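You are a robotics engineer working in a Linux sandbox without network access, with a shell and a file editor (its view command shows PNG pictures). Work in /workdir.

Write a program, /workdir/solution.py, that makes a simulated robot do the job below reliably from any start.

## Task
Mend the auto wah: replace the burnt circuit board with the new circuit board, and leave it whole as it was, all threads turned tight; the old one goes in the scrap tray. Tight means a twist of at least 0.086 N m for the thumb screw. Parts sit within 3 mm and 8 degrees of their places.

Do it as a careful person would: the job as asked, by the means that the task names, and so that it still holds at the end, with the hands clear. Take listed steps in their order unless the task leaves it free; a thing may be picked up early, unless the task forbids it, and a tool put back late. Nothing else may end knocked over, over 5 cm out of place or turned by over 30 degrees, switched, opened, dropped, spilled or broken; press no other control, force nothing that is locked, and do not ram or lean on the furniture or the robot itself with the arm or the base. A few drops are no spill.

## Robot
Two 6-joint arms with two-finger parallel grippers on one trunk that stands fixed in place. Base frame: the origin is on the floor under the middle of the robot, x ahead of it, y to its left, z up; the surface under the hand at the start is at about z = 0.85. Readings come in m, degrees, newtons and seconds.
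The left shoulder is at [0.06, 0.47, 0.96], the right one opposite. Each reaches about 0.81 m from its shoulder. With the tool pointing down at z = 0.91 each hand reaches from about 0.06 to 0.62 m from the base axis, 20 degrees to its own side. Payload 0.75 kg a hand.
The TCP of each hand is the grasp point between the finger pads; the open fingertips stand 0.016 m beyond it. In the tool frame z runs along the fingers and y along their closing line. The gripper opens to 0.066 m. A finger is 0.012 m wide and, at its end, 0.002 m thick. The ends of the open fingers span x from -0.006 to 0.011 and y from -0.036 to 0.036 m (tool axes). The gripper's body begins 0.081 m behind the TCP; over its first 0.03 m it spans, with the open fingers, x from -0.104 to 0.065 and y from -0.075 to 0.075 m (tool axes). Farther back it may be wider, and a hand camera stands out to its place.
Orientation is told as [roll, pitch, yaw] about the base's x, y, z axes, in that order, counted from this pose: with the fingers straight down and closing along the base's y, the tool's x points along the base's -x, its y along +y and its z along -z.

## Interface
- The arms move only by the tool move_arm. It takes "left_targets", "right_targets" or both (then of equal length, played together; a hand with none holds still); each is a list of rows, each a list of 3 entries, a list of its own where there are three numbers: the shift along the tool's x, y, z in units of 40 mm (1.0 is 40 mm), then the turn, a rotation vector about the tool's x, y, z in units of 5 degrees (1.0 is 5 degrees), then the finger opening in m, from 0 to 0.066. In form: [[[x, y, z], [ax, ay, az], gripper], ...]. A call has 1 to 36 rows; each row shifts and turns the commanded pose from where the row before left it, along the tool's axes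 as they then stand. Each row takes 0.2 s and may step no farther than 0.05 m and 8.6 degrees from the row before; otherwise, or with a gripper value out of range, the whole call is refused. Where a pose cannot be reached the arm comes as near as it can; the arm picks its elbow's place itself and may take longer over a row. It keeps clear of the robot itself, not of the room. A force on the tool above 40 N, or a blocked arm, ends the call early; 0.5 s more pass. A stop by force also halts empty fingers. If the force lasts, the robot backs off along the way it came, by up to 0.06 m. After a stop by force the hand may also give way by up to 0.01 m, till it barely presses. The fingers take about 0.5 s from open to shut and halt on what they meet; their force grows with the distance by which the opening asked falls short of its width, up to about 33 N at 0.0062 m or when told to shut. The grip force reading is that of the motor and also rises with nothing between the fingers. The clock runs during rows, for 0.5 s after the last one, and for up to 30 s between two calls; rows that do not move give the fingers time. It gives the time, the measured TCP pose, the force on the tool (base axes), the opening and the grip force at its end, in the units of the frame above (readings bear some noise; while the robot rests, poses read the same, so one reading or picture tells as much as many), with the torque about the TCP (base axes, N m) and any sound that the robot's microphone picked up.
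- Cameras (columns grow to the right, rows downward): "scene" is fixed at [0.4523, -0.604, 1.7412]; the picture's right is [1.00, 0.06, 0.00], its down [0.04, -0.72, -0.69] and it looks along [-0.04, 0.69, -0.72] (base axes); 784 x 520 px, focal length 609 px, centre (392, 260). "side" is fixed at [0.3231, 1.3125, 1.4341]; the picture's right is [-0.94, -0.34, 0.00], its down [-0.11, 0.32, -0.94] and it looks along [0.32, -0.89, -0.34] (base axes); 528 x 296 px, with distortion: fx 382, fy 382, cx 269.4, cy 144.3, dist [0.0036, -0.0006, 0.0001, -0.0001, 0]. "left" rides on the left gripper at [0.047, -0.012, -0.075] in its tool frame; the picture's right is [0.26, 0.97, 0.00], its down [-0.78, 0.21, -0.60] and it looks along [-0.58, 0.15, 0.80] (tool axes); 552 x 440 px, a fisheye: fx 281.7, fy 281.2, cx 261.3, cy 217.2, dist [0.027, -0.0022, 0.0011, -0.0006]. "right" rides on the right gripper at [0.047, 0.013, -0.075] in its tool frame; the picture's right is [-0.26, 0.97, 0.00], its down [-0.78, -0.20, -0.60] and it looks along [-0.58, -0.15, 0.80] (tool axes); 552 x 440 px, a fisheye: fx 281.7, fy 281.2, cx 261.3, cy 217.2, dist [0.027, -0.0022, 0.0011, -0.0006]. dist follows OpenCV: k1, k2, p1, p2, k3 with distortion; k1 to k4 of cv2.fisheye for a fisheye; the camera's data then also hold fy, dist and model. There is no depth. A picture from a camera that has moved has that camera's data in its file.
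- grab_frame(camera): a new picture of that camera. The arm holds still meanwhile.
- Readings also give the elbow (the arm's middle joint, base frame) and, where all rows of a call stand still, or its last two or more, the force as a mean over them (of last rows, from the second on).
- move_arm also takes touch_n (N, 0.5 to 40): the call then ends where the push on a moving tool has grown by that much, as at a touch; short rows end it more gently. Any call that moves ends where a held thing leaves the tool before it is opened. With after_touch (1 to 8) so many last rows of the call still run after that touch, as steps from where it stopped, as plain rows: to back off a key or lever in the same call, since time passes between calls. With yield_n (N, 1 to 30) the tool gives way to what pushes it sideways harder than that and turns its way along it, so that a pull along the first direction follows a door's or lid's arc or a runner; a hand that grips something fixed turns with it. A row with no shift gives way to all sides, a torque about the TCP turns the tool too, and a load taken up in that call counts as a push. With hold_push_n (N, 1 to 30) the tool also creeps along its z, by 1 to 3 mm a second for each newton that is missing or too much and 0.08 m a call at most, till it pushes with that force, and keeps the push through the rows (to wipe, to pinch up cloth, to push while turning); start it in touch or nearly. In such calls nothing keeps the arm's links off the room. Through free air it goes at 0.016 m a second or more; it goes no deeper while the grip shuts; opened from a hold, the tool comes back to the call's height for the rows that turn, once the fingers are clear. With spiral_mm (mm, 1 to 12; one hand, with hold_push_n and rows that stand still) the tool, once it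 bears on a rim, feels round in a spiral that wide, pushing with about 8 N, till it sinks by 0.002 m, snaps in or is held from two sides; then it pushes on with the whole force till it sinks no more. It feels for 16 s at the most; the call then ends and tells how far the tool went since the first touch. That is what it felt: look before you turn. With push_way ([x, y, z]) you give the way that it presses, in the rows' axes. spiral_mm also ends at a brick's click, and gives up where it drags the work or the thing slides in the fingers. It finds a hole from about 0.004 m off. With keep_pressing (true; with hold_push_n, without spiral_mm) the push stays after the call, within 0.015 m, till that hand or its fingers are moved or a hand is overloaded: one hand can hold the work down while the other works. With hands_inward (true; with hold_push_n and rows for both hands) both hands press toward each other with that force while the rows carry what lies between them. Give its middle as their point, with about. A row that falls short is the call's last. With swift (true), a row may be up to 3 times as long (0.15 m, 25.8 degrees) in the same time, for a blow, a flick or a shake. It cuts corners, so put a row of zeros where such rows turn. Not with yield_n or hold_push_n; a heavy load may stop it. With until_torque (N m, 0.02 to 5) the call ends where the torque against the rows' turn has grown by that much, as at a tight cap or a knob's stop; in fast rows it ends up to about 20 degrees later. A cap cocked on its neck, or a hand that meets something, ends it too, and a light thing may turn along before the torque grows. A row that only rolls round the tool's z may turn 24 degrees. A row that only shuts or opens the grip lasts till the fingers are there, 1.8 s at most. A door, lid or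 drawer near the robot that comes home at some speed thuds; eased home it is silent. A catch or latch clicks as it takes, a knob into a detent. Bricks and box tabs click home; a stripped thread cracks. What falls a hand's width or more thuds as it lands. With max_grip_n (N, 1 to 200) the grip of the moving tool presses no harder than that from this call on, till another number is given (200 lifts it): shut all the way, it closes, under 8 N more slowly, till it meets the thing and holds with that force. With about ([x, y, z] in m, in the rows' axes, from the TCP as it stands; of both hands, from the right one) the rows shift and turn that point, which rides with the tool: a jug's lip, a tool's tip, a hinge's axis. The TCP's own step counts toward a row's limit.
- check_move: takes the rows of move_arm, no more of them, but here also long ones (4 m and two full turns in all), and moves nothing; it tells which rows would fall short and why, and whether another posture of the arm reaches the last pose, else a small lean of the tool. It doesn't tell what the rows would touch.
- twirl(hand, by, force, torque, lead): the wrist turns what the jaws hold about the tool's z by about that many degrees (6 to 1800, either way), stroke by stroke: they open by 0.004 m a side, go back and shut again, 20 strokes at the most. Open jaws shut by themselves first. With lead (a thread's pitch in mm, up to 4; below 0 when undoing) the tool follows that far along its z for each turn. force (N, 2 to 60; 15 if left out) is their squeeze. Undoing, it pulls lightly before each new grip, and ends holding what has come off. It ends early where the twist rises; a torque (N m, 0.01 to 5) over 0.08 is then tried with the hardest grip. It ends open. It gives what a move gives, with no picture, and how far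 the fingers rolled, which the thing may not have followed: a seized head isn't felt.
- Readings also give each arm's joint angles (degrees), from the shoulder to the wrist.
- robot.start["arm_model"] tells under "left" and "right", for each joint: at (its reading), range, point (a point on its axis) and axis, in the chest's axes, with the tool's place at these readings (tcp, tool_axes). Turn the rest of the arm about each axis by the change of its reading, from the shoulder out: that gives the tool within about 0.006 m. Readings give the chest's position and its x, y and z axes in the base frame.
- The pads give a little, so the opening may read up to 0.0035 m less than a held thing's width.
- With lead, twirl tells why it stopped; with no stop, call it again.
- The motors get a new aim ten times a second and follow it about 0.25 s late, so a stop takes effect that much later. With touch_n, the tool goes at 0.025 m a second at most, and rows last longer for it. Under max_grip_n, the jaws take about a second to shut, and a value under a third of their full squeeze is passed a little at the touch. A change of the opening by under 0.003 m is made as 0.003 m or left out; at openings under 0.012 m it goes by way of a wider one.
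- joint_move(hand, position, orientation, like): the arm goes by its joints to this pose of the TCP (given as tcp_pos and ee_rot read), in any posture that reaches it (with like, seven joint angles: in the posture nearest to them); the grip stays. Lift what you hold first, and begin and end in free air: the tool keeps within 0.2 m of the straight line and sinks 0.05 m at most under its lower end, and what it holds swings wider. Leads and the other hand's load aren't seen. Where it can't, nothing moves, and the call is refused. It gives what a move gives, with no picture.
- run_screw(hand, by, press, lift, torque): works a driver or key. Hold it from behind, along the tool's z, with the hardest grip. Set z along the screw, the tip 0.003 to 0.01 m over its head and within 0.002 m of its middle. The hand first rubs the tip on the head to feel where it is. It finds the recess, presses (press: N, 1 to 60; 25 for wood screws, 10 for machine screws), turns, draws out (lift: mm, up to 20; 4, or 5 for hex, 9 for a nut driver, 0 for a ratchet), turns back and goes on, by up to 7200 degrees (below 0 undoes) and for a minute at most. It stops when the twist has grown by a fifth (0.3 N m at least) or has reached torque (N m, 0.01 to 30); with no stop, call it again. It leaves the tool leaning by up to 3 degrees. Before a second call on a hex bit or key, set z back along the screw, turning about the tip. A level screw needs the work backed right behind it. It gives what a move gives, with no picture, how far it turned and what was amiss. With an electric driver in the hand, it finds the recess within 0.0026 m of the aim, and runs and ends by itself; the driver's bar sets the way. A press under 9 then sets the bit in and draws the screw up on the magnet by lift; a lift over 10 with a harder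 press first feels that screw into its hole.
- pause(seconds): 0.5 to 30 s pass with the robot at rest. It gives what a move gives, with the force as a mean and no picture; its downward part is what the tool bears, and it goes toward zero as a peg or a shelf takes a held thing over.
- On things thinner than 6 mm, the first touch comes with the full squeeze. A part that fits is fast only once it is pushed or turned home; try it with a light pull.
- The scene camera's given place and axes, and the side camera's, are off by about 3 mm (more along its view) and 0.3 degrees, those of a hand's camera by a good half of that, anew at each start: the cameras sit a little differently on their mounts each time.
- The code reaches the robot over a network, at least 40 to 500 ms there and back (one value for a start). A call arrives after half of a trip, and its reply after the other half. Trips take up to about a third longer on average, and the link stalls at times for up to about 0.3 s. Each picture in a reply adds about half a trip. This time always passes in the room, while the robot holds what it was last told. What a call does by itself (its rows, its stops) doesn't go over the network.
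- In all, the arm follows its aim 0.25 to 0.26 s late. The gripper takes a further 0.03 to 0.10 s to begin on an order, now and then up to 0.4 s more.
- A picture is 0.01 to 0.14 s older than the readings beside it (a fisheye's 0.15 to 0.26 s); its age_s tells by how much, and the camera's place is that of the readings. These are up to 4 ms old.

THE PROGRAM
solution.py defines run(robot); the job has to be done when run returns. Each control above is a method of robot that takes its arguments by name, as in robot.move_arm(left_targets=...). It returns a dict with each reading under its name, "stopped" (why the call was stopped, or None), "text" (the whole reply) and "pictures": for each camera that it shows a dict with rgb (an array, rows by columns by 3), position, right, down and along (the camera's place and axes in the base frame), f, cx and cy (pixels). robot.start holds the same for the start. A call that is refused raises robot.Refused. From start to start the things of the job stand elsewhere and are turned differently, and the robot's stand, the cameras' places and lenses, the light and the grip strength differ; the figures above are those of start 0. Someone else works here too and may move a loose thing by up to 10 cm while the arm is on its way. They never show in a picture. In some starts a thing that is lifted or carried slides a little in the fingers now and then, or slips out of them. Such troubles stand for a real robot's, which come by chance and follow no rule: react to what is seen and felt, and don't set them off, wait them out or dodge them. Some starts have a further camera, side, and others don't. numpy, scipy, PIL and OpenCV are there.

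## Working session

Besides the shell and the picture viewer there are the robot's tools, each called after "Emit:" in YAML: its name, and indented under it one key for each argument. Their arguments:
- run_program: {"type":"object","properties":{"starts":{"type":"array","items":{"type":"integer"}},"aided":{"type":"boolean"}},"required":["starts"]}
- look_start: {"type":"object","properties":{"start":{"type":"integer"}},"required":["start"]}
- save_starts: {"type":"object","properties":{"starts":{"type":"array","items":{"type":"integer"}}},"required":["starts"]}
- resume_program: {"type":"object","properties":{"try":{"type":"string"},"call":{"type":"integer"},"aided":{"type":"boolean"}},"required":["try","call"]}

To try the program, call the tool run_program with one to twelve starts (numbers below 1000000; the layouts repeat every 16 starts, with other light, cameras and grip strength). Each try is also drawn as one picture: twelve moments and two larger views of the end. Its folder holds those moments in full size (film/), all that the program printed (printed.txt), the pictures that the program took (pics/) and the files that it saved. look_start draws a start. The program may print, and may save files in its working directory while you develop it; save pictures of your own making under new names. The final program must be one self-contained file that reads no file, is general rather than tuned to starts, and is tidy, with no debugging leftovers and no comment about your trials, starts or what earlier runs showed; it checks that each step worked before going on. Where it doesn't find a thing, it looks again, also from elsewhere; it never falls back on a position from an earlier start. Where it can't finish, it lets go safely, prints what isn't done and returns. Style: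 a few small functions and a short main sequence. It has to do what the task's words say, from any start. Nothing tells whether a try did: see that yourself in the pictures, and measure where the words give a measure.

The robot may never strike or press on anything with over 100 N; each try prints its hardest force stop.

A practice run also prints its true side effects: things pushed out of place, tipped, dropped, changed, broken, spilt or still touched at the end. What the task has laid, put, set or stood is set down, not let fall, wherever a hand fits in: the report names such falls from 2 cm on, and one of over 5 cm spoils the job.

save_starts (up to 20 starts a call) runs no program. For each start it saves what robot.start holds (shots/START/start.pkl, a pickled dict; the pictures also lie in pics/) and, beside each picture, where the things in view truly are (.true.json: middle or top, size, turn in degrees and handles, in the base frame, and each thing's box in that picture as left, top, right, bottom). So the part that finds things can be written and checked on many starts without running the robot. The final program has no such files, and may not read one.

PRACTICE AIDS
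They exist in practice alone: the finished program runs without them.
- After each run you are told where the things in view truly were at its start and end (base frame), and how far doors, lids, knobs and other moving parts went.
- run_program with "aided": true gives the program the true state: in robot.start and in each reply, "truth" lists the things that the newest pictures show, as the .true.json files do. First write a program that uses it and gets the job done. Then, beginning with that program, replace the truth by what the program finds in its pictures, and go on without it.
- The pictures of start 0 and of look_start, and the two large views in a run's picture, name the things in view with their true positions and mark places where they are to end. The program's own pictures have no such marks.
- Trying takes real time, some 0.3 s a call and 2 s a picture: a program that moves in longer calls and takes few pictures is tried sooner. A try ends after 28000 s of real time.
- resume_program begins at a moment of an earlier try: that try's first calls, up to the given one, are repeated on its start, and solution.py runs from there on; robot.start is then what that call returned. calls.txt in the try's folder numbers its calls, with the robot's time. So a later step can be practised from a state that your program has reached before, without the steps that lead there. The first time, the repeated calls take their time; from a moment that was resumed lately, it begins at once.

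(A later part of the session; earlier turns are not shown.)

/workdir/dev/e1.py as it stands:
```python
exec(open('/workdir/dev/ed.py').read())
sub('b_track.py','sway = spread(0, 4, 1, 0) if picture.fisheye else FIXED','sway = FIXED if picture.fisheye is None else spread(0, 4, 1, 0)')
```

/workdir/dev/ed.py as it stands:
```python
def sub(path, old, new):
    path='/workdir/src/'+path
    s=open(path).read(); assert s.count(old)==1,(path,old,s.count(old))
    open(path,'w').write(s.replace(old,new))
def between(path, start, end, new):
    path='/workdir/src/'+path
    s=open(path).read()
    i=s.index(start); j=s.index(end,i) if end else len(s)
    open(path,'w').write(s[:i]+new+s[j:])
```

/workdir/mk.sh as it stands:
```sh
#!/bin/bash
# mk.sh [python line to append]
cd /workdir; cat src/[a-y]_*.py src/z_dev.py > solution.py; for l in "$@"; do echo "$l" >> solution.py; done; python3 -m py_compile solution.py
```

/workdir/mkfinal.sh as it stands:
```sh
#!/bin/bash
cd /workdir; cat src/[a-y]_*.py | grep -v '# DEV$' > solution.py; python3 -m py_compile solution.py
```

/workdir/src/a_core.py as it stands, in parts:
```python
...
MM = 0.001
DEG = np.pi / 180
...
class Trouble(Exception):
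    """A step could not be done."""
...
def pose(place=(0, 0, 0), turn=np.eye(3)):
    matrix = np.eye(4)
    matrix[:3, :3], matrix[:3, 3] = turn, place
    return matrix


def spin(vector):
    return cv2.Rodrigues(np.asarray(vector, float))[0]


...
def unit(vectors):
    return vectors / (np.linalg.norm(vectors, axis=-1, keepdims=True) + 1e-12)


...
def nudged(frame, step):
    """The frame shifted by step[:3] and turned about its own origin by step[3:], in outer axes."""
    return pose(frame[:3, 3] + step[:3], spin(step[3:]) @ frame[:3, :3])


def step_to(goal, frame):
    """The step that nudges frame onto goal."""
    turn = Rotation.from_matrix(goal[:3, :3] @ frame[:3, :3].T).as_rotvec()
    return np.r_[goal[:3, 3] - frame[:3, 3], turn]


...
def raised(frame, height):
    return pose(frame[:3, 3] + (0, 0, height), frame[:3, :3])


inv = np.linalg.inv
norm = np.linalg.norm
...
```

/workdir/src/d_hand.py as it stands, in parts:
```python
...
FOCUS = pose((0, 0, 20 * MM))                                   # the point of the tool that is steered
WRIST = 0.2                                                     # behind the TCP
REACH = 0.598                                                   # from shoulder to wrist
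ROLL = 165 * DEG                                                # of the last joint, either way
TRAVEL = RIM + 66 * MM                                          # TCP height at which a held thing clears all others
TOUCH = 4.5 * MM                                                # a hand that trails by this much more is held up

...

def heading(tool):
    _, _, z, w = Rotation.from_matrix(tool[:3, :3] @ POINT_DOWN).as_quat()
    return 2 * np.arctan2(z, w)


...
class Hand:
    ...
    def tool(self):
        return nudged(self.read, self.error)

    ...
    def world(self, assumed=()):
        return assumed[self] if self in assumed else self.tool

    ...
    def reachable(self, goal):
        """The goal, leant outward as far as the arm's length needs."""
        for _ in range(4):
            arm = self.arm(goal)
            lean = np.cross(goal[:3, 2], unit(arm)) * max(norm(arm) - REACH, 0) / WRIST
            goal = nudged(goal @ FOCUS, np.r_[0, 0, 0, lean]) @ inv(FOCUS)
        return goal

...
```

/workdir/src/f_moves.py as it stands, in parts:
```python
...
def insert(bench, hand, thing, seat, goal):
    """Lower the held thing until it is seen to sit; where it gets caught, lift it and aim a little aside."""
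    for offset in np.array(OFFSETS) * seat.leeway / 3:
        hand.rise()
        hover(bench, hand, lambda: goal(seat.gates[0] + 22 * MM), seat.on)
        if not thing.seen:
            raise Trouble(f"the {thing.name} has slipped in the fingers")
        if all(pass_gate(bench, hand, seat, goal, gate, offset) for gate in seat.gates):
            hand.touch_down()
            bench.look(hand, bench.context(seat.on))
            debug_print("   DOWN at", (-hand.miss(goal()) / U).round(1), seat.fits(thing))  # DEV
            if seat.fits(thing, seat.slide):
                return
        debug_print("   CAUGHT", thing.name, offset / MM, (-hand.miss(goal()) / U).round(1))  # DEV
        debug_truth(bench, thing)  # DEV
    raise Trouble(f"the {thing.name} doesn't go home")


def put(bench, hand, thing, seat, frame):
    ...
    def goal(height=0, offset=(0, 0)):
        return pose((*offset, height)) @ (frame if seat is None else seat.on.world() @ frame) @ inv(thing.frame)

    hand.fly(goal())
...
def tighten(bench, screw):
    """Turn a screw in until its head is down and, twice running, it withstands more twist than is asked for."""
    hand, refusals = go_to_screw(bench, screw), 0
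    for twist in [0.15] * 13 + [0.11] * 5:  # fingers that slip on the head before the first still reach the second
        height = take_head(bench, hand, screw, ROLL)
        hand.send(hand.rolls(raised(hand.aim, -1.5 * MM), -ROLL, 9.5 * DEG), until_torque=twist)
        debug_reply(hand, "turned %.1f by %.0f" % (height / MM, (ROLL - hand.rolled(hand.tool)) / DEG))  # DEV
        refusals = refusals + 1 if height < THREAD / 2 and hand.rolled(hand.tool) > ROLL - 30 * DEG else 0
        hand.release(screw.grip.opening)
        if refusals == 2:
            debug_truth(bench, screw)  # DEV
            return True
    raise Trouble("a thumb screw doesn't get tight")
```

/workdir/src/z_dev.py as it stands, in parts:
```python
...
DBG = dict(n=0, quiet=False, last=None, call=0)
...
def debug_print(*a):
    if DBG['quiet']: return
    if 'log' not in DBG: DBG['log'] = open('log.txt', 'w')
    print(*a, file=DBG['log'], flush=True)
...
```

```bash
cd /workdir && grep -n "TROUBLE" runs/049_start130/log.txt; n=$(grep -n "TROUBLE" runs/049_start130/log.txt | head -1 | cut -d: -f1); sed -n "$((n-22)),$((n+25))p" runs/049_start130/log.txt | cut -c1-260
```

```text
257:!!! TROUBLE the fingers don't get down to the new board #464 t=591
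   DOWN at [ 0.7  0.1 -1.4 -0.5 -1.7  0.1]
   miss [ 0.1  0.1  0.2 -0.1 -0.3 -0.1] bias [-0.8  1.2  3.8  0.4 -0.4  0.7] 
   miss [-0.3 -0.2 -0.8 -0.1 -0.1 -0.1] bias [-0.9  1.2  3.5  0.4 -0.4  0.6] 
   LOOK 50 #422 left [ 0.5 -0.1  1.1 -0.2  0.1 -6.2] board 0.84 [464.8, 369.9, 850.0] [0.0, 0.0, 0.7]
   TRUE burnt circuit board [0.464, 0.37, 0.859] -90.0 0 [0.85, 0.868]
=== STEP fit the new board #423 t=541
   PLAN new board left yaw 105 lean 12 to case [ 0.     0.    -0.024] 0 cost 2.40
   miss [-1.   0.   0.3  0.  -0.1 -0. ] bias [-1.3  1.2  3.6  0.4 -0.4  0.6] 
   miss [-0.6 -0.2  0.3 -0.1 -0.  -0.1] bias [-1.5  1.1  3.7  0.3 -0.4  0.6] 
   LOOK 51 #428 left [-0.2 -1.1  1.  -0.   1.3 -6.7] case 0.97 [360.5, 120.0, 908.0] [0.0, 0.0, 0.3]
   miss [ 1.3 -2.9 -0.8 -0.1  0.3  0.1] bias [-0.9 -0.7  3.4  0.3 -0.3  0.6] 
   miss [ 0.7 -1.8 -1.8 -0.   0.3  0.1] bias [-0.6 -1.5  2.7  0.3 -0.2  0.6] 
   LOOK 52 #432 left [ 0.  -1.   1.2  0.   1.4 -6.7] case 0.92 [360.5, 120.0, 908.0] [0.0, 0.0, 0.3]
   miss [ 0.   1.6  0.2 -0.3 -0.2  0.2] bias [-0.6 -0.8  2.7  0.2 -0.3  0.7] 
   LOOK 53 #436 left [ 0.3 -0.7  0.1 -0.4 -0.  -9.4] board 0.84 [302.9, -70.0, 850.0] [0.0, 0.0, 117.1]
   miss [ 5.  -0.2  0.1 -0.6  0.6  0. ] bias [ 2.4 -0.8  2.7  0.2 -0.2  0.7] 
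   miss [-1.1 -3.5  3.6 -0.5 -0.  -0.2] bias [ 2.  -3.   4.7 -0.  -0.2  0.6] 
   miss [-1.2 -0.4 -4.   0.3 -0.2  0. ] bias [ 1.6 -3.1  2.4  0.  -0.1  0.6] 
   LOOK 54 #441 left [-1.3  0.5  0.5 -0.5 -0.1 -9.3] board 0.85 [302.9, -70.0, 850.0] [0.0, 0.0, 117.1]
   glide 0.6,-1.4,-14.4/0.0 0.2,-0.2,-11.9/0.0 0.3,1.1,-11.8/2.8 0.9,-0.4,-5.1/-0.8 0.8,0.3,-4.2/0.8 0.9,0.5,-1.3/0.9 -0.4,0.5,-0.4/1.3 rot [ 0.8 -0.1  0.2]
   LOOK 55 #449 left [-1.3  0.7  0.6 -0.6 -0.2 -9.3] board 0.82 [302.9, -70.0, 850.0] [0.0, 0.0, 117.1]
   glide -0.4,0.3,-12.1/0.0 -0.2,-0.7,-6.3/-2.8 -0.6,-0.2,-5.4/-1.0 -0.7,0.4,-4.4/1.0 -0.5,0.1,-1.3/0.9 -0.6,0.2,-1.1/2.0 -0.7,0.3,-1.2/3.1 -0.5,0.3,-1.3/4.4 -0.4,0.4,-1.2/5.6 -0.4,0.4,-1.2/6.8 -0.4,0.3,-1.3/8.1 -0.4,0.4,-1.3/9.4 -0.3,0.3,-1.3/10.7 -0.3,0.3,-1
!!! TROUBLE the fingers don't get down to the new board #464 t=591
   TRUE new circuit board [0.304, -0.069, 0.859] 29.0 0 [0.85, 0.868]
   TRUE blue battery [0.466, 0.265, 0.858] -90.0 0 [0.85, 0.867]
   TRUE back plate [0.362, 0.295, 0.857] -90.0 0 [0.85, 0.864]
   TRUE thumb screw [0.285, 0.141, 0.865] 60.0 0 [0.854, 0.876]
   TRUE thumb screw [0.285, 0.097, 0.865] 62.0 0 [0.854, 0.876]
   TRUE burnt circuit board [0.464, 0.37, 0.859] -90.0 0 [0.85, 0.868]
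   TRUE scrap tray [0.453, -0.093, 0.864] -86.0 0 [0.85, 0.878]
   TRUE wah pedal case [0.359, 0.121, 0.883] -90.0 0 [0.858, 0.908]
   PLAN new board right yaw 90 lean 0 to None [ 0.3005 -0.035   0.85  ] 90 cost 2.50
   miss [ 1.3 -0.7  5.3 -0.5  0.1  0.1] bias [ 2.1 -3.3  6.  -0.2 -0.1  0.7] 
   miss [-1.   2.5 -9.8  0.9  0.   0.1] bias [ 1.7 -2.1  1.5  0.2  0.2  0.7] 
   LOOK 56 #471 right [-0.1 -0.4  2.8  2.7  5.1 -0.8] board 0.82 [304.1, -65.4, 850.0] [0.0, 0.0, 119.2]
   miss [ 0.5  1.2  1.2  0.1  0.  -0.1] bias [ 0.2  0.5  0.4  0.1 -0.  -0. ] 
   miss [ 0.7  1.9 -0.8  0.2  0.1 -0.1] bias [ 0.4  1.4  0.2  0.1 -0.  -0. ] 
   miss [ 0.4  1.8  0.3  0.   0.1 -0. ] bias [ 0.5  2.2  0.3  0.1  0.  -0. ] 
   LOOK 57 #476 right [-1.8 -0.8  1.6  2.7  4.9 -1.7] board 0.89 [304.1, -65.4, 850.0] [0.0, 0.0, 119.2]
   miss [ 1.   1.3  0.8  0.2  0.3 -0.2] bias [ 0.9  2.8  0.5  0.2 -0.  -0.1] 
   LOOK 58 #479 right [-1.8 -1.2  1.3  2.7  4.8 -1.8] board 0.86 [304.1, -65.4, 850.0] [0.0, 0.0, 119.2]
   glide -0.1,1.6,-9.1/0.0 -0.3,1.8,-6.4/-0.1 -0.8,0.6,-3.8/-0.1 -1.1,-1.6,-1.9/0.9 -0.8,-2.1,-0.9/1.8 -0.4,-0.7,0.9/0.9 rot [-0.   0.8 -0.2]
   LOOK 59 #486 right [-2.1 -0.9  1.4  2.6  4.6 -1.9] board 0.86 [304.1, -65.4, 850.0] [0.0, 0.0, 119.2]
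   glide -0.0,-0.8,-10.9/0.0 0.3,-0.9,-9.6/1.7 0.6,-0.5,-7.6/2.7 0.7,-0.6,-5.3/3.4 0.6,-0.4,-1.7/2.8 1.0,-0.3,0.2/2.6 rot [-0.2  1.  -0.3]
#492 gripped right t=633.8 tool [ 0.2792 -0.078   0.871 ] [4.8, 3.8, -148.6] F [0.7, 3.7, 7.7] T [-0.05, 0.31, 0.01] gap 0.0185 32.9 
   miss [ 0.3  0.   2.6  0.1 -0.2  0.2] bias [ 0.9  2.8  1.7  0.2 -0.1 -0. ] 
   miss [-0.4 -0.4  1.2  0.   0.   0. ] bias [ 0.8  2.6  2.2  0.2 -0.1 -0. ] 
   miss [-0.3 -1.6 -0.1 -0.   0.1  0. ] bias [ 0.7  1.9  2.1  0.2 -0.1 -0. ] 
```

```bash
cd /workdir && cat > dev/leans.py <<'EOF'
import glob, re, numpy as np
from scipy.spatial.transform import Rotation
rows=[]
for f in sorted(glob.glob('runs/0[34]*/log.txt')):
    last=None
    for l in open(f):
        m=re.match(r'\s+load (\S+) (\S+) \[(.*?)\] \[(.*?)\]',l)
        if m:
            r=Rotation.from_euler('xyz',[float(v) for v in m[4].split(',')],degrees=True).as_matrix()
            up=r[:,2]
            last=(m[1],np.degrees(np.arctan2(up[0],up[2])))
        elif last and ('DOWN at' in l or 'CAUGHT' in l):
            rows.append((f.split('/')[1],*last,'caught' if 'CAUGHT' in l else l.split()[-1] if l.split()[-1] in('True','False') else 'mat'))
a=np.array([r[2] for r in rows])
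print(len(a), np.histogram(a,bins=np.arange(-50,51,5)))
for r in rows:
    if abs(r[2])>24: print(r[0],r[1],round(r[2]),r[3])
EOF
python3 dev/leans.py
```

```text
638 (array([  0,   0,   0,   0,   0,   0,   9,   8,  28, 131, 292,  44,  70,
        26,  19,  11,   0,   0,   0,   0]), array([-50, -45, -40, -35, -30, -25, -20, -15, -10,  -5,   0,   5,  10,
        15,  20,  25,  30,  35,  40,  45,  50]))
030_start63 board 26 True
030_start64 board 26 True
030_start67 board 26 True
031_start77 plate 24 True
031_start79 board 27 True
031_start80 board 27 True
031_start83 board 26 True
035_start95 board 27 True
037_start96 board 25 True
037_start99 board 25 True
049_start111 board 26 True
049_start95 board 27 True
```

```bash
cd /workdir && cp -r src src_old9 && cat > /tmp/e.py <<'EOF'
exec(open('/workdir/dev/ed.py').read())
sub('d_hand.py', '''ROLL = 165 * DEG                                                # of the last joint, either way
''', '''ROLL = 165 * DEG                                                # of the last joint, either way
LEAN = 32 * DEG                                                 # beyond this the gripper's body gets in the way
''')
sub('d_hand.py', '''def heading(tool):''', '''def leant(tool, turn):
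    return nudged(tool @ FOCUS, np.r_[0, 0, 0, turn]) @ inv(FOCUS)


def steep(tool):
    """The pose, set more upright if it leans too far."""
    axis = np.cross(tool[:3, 2], (0, 0, -1))
    return leant(tool, unit(axis) * max(np.arctan2(norm(axis), -tool[2, 2]) - LEAN, 0))


def heading(tool):''')
sub('d_hand.py', '''            lean = np.cross(goal[:3, 2], unit(arm)) * max(norm(arm) - REACH, 0) / WRIST
            goal = nudged(goal @ FOCUS, np.r_[0, 0, 0, lean]) @ inv(FOCUS)
''', '''            goal = leant(goal, np.cross(goal[:3, 2], unit(arm)) * max(norm(arm) - REACH, 0) / WRIST)
''')
sub('f_moves.py', '''        if not thing.seen:
            raise Trouble(f"the {thing.name} has slipped in the fingers")
''', '''        if not thing.seen or norm(step_to(goal() @ thing.frame, seat.on.world())[3:5]) > 3 * DEG:
            raise Trouble(f"the {thing.name} has slipped in the fingers")
''')
sub('f_moves.py', '''        return pose((*offset, height)) @ (frame if seat is None else seat.on.world() @ frame) @ inv(thing.frame)
''', '''        return steep(pose((*offset, height)) @ (seat.on.world() @ frame if seat else frame) @ inv(thing.frame))
''')
EOF
python3 /tmp/e.py && grep -n "slipped in the fingers" -B3 src/f_moves.py
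```

```text
66-        hand.rise()
67-        hover(bench, hand, lambda: goal(seat.gates[0] + 22 * MM), seat.on)
68-        if not thing.seen or norm(step_to(goal() @ thing.frame, seat.on.world())[3:5]) > 3 * DEG:
69:            raise Trouble(f"the {thing.name} has slipped in the fingers")
```

```bash
cd /workdir && cat > /tmp/e.py <<'EOF'
exec(open('/workdir/dev/ed.py').read())
sub('f_moves.py', '''        if not thing.seen or norm(step_to(goal() @ thing.frame, seat.on.world())[3:5]) > 3 * DEG:
''', '''        askew = (inv(seat.on.world()) @ goal() @ thing.frame)[2, 2] < np.cos(3 * DEG)
        if askew or not thing.seen:
''')
EOF
python3 /tmp/e.py; grep -E "STEP|PLAN" runs/049_start106/log.txt | cut -c1-150
cat > dev/hack_lean.py <<'EOF'
_pick = pick
def pick(bench, hand, thing, grip):
    done = DBG.setdefault('did', set())
    if thing not in done:
        done.add(thing)
        now = np.arcsin((spin((0, 0, -heading(grip))) @ grip[:3, 2])[0])
        grip = raised(grip @ FOCUS @ pose(turn=spin((0, -(42 * DEG - now), 0))) @ inv(FOCUS), 3 * MM)
        debug_print('   HACK lean', np.degrees(np.arcsin((spin((0, 0, -heading(grip))) @ grip[:3, 2])[0])))
    _pick(bench, hand, thing, grip)
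EOF
```

```text
=== STEP undo the first screw #11 t=22
=== STEP put the first screw in the rack #100 t=152
   PLAN thumb screw left yaw 0 lean 0 to screw rack [ 0.     0.022 -0.001] 0 cost 0.05
=== STEP undo the second screw #156 t=204
=== STEP put the second screw in the rack #231 t=320
   PLAN thumb screw right yaw 0 lean 8 to screw rack [ 0.    -0.022 -0.001] 0 cost 0.81
=== STEP take off the back plate #291 t=378
   PLAN back plate left yaw 0 lean 8 to None [0.4109 0.1935 0.853 ] 0 cost 1.44
=== STEP take out the battery #337 t=428
   PLAN battery left yaw 0 lean 16 to None [0.5159 0.1635 0.85  ] 0 cost 2.30
=== STEP take out the burnt board #380 t=473
   PLAN burnt board right yaw 75 lean 20 to scrap tray [0.    0.    0.004] 0 cost 2.73
=== STEP fit the new board #444 t=542
   PLAN new board right yaw 75 lean 20 to case [ 0.     0.    -0.024] 0 cost 2.69
=== STEP put the battery back #517 t=614
   PLAN battery left yaw 0 lean 12 to new board [ 0.     -0.016   0.0016] 0 cost 1.70
=== STEP put the back plate on #580 t=683
   PLAN back plate left yaw 0 lean 12 to case [0. 0. 0.] 0 cost 1.19
=== STEP put the first screw back #642 t=744
   PLAN thumb screw left yaw 0 lean 0 to back plate [0.    0.051 0.007] 0 cost 0.05
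=== STEP put the second screw back #693 t=791
   PLAN thumb screw right yaw 0 lean 8 to back plate [ 0.    -0.051  0.007] 0 cost 0.80
=== STEP tighten the first screw #747 t=846
=== STEP tighten the second screw #847 t=1011
=== STEP put the burnt board in the scrap tray #945 t=1179
=== STEP end #945 t=1179
```

```bash
cd /workdir && ./mk.sh "RESUME=('049_start106', 444)" "STOP='first screw back'" "$(cat dev/hack_lean.py)"
```

```text
(no output)
```

Emit:
resume_program:
  try: "049_start106"
  call: 444
  aided: true

```text
start 106: the program ran to its end; ended at 907 s after 355 calls; force stops 0; side effects: none; picture: runs/050_start106/film.png
truly, at the start (base frame, m): new circuit board middle [0.33, -0.184, 0.859], turned -18.0 degrees; back plate middle [0.41, 0.02, 0.912], turned -90.0 degrees; thumb screw middle [0.41, 0.071, 0.91], turned -90.0 degrees; thumb screw middle [0.41, -0.031, 0.91], turned -90.0 degrees; wah scrap top [0.51, -0.139, 0.854], turned 98.0 degrees; wah pedal case middle [0.41, 0.02, 0.883], turned -90.0 degrees; scrap tray middle [0.51, -0.139, 0.864], turned 98.0 degrees; nine-volt battery middle [0.635, -0.115, 0.874], turned -117.0 degrees; test button middle [0.664, 0.112, 0.887], slid to -0.0 (shut 0.0, open 0.004)
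truly, at the end (base frame, m): new circuit board middle [0.41, 0.02, 0.893], turned -90.0 degrees; back plate middle [0.41, 0.019, 0.912], turned -90.0 degrees; thumb screw middle [0.335, 0.041, 0.865], turned 60.0 degrees; thumb screw middle [0.335, -0.003, 0.865], turned 57.0 degrees; burnt circuit board middle [0.508, -0.138, 0.863], turned -81.0 degrees; wah scrap top [0.51, -0.138, 0.854], turned 98.0 degrees; guitar pick middle [0.596, 0.327, 0.851], turned 21.0 degrees; guitar pick middle [0.612, 0.38, 0.851], turned -16.0 degrees; scrap tray middle [0.51, -0.138, 0.864], turned 98.0 degrees; tip tinner tin lid middle [0.64, 0.28, 0.865], turned -90.0 degrees; tip tinner tin middle [0.64, 0.28, 0.857], turned -90.0 degrees; old tone pot middle [0.674, 0.37, 0.875], turned -90.0 degrees; jack socket middle [0.676, 0.43, 0.883], turned -90.0 degrees; soldering jig middle [0.68, 0.4, 0.865], turned -90.0 degrees
truly, parts that move: test button slides from 0 (shut) to 4 (open) mm: -0 at the start, -0 to -0 on the way, -0 at the end; tuner switch turns from -12 (shut) to 12 (open) degrees: -12 at the start, -12 to -12 on the way, -12 at the end
Setback: the new board has slipped in the fingers.
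Setback: the battery has slipped in the fingers.
Setback: the back plate has shifted.
Not done: put the first screw back, put the second screw back, tighten the first screw, tighten the second screw, put the burnt board in the scrap tray.
```

```bash
cd /workdir; grep -E "STEP|PLAN|HACK|TROUBLE|DOWN|CAUGHT|load|gripped" runs/050_start106/log.txt | cut -c1-170; grep -A1 -E "DOWN at" runs/050_start106/log.txt | head -0;  grep -E "TRUE (new|blue|back)" runs/050_start106/log.txt
```

```text
   PLAN new board right yaw 75 lean 20 to case [ 0.     0.    -0.024] 0 cost 2.69
   HACK lean 42.0
#477 gripped right t=575.7 tool [ 0.3136 -0.1821  0.8712] [-2.0, -41.0, 149.7] F [-0.6, 0.7, 3.7] T [-0.18, -0.18, 0.01] gap 0.0183 32.9 
   load board 0.74 [-26.0, -6.5, -5.9] [-39.5, 10.8, -78.9] [0.74]
   load board 0.70 [-26.0, -6.5, -5.7] [-39.6, 10.8, -78.9] [0.7]
!!! TROUBLE the new board has slipped in the fingers #486 t=588
   load board 0.60 [-26.1, -6.5, -5.6] [-39.7, 10.7, -79.0] [0.6, 0.6, 0.34, 0.36, 0.15, 0.24, 0.33, 0.21]
   DOWN at [ 1.5  1.   0.6  1.4 -0.8 -0.4]
   PLAN new board right yaw 75 lean 20 to case [ 0.     0.    -0.024] 0 cost 2.81
#540 gripped right t=642.8 tool [ 0.3804 -0.1281  0.8726] [-1.3, -20.6, 75.4] F [-2.4, -2.2, 3.2] T [0.27, -0.2, -0.06] gap 0.0183 33.0 
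   load board 0.79 [-27.3, -6.6, -13.9] [-20.0, 6.5, -76.1] [0.79]
   load board 0.76 [-27.3, -6.5, -13.9] [-19.9, 6.5, -76.0] [0.76]
   load board 0.82 [-27.4, -6.5, -13.9] [-19.9, 6.4, -76.0] [0.82]
   load board 0.76 [-27.3, -6.5, -13.9] [-19.8, 6.3, -76.0] [0.76, 0.75, 0.45, 0.76, 0.26, 0.28, 0.27, 0.18]
   load board 0.81 [-27.4, -6.6, -13.1] [-21.2, 7.4, -76.1] [0.81]
   DOWN at [-0.1  0.2  0.5  0.3 -0.4  0.2] True
=== STEP put the battery back #583 t=683
   PLAN battery left yaw 0 lean 12 to new board [ 0.     -0.016   0.0016] 0 cost 1.70
   HACK lean 42.0
#622 gripped left t=725.4 tool [0.5041 0.1611 0.8709] [1.4, -45.0, -0.6] F [-3.9, 3.6, 6.0] T [-0.18, 0.06, -0.09] gap 0.0251 33.2 
   load battery 0.82 [-5.2, 0.2, -22.9] [-1.7, 42.1, -1.1] [0.82]
   load battery 0.87 [-5.4, -0.2, -22.4] [-2.5, 42.4, -1.6] [0.87]
   load battery 0.87 [-5.4, -0.1, -22.3] [-2.4, 42.5, -1.5] [0.87]
!!! TROUBLE the battery has slipped in the fingers #634 t=740
   load battery 0.84 [-5.3, 0.1, -22.4] [-1.7, 42.5, -1.0] [0.84]
   DOWN at [ 1.1 -1.   1.7 -0.2 -0.7 -0.3]
   PLAN battery left yaw 0 lean 12 to new board [ 0.     -0.016   0.0016] 0 cost 1.61
#686 gripped left t=792.5 tool [0.5149 0.1635 0.8707] [1.0, -13.4, 1.4] F [-5.8, 4.1, 2.2] T [-0.07, -0.16, -0.02] gap 0.0251 33.1 
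   load battery 0.86 [-3.3, 0.1, -20.2] [0.5, 11.0, -0.6] [0.86]
   load battery 0.83 [-3.3, 0.3, -20.1] [0.6, 11.1, -0.4] [0.83]
   load battery 0.91 [-3.1, 0.4, -19.9] [0.6, 10.5, -0.3] [0.91]
   load battery 0.87 [-3.3, 0.3, -19.7] [0.6, 10.8, -0.4] [0.87]
   DOWN at [ 0.  -0.1 -1.1  0.2 -1.2 -0.3] True
=== STEP put the back plate on #718 t=824
   PLAN back plate left yaw 0 lean 12 to case [0. 0. 0.] 0 cost 1.18
   HACK lean 42.0
!!! TROUBLE the back plate has shifted #736 t=842
   PLAN back plate left yaw 0 lean 12 to case [0. 0. 0.] 0 cost 1.25
#765 gripped left t=871.4 tool [0.3995 0.1986 0.8748] [1.9, -13.6, -0.6] F [-3.8, 1.8, 5.1] T [0.29, -0.16, 0.01] gap 0.0353 32.9 
   load plate 0.76 [5.3, -0.1, -23.4] [-0.0, 12.4, -0.3] [0.76, 0.77, 0.5, 0.43, 0.43, 0.43, 0.26, 0.42]
   load plate 0.75 [4.7, -0.1, -23.3] [-0.2, 11.8, -0.5] [0.75]
   load plate 0.73 [4.8, -0.2, -23.2] [-0.2, 11.1, -0.4] [0.73]
   load plate 0.75 [5.3, -0.1, -23.6] [-0.1, 12.7, -0.2] [0.75]
   DOWN at [ 0.8 -1.   0.  -0.4  0.4 -0.1] True
=== STEP put the first screw back #796 t=902
   TRUE new circuit board [0.409, 0.018, 0.941] -90.0 9 [0.924, 0.958]
   TRUE blue battery [0.515, 0.164, 0.858] -89.0 0 [0.85, 0.867]
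   TRUE back plate [0.407, 0.199, 0.857] -90.0 0 [0.85, 0.864]
   TRUE new circuit board [0.38, -0.149, 0.859] -91.0 0 [0.85, 0.868]
   TRUE new circuit board [0.409, 0.019, 0.893] -90.0 0 [0.884, 0.902]
   TRUE new circuit board [0.409, 0.019, 0.893] -90.0 0 [0.884, 0.902]
   TRUE blue battery [0.408, 0.003, 0.925] -89.0 12 [0.911, 0.938]
   TRUE back plate [0.407, 0.199, 0.857] -90.0 0 [0.85, 0.864]
   TRUE blue battery [0.515, 0.165, 0.858] -89.0 0 [0.85, 0.867]
   TRUE blue battery [0.409, 0.004, 0.894] -90.0 0 [0.886, 0.903]
   TRUE new circuit board [0.409, 0.02, 0.893] -90.0 0 [0.884, 0.902]
   TRUE blue battery [0.409, 0.004, 0.894] -90.0 0 [0.886, 0.903]
   TRUE back plate [0.407, 0.199, 0.857] -90.0 0 [0.85, 0.864]
   TRUE back plate [0.41, 0.019, 0.912] -90.0 0 [0.905, 0.919]
   TRUE new circuit board [0.41, 0.02, 0.893] -90.0 0 [0.884, 0.902]
   TRUE blue battery [0.409, 0.004, 0.894] -90.0 0 [0.886, 0.903]
   TRUE back plate [0.41, 0.019, 0.912] -90.0 0 [0.905, 0.919]
```

```bash
cd /workdir && cat > /tmp/e.py <<'EOF'
exec(open('/workdir/dev/ed.py').read())
sub('f_moves.py', '''  # fingers that slip on the head before the first still reach the second
''', '''  # the lower twist is for a grip too weak to pass on the higher
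''')
EOF
python3 /tmp/e.py; ./mkfinal.sh; wc -l solution.py; awk 'length>120' solution.py | wc -l; grep -n -i -E "debug|DEV|DBG|pickle|open\(|truth|trace" solution.py; python3 -m pyflakes solution.py 2>&1 | head; md5sum solution.py; cp solution.py dev/final_v3.py; cp -r src src_old10
```

```text
1198 solution.py
0
python3.13: No module named pyflakes
ea0522f73e934f7ca9d7706e7b8df54e  solution.py
```

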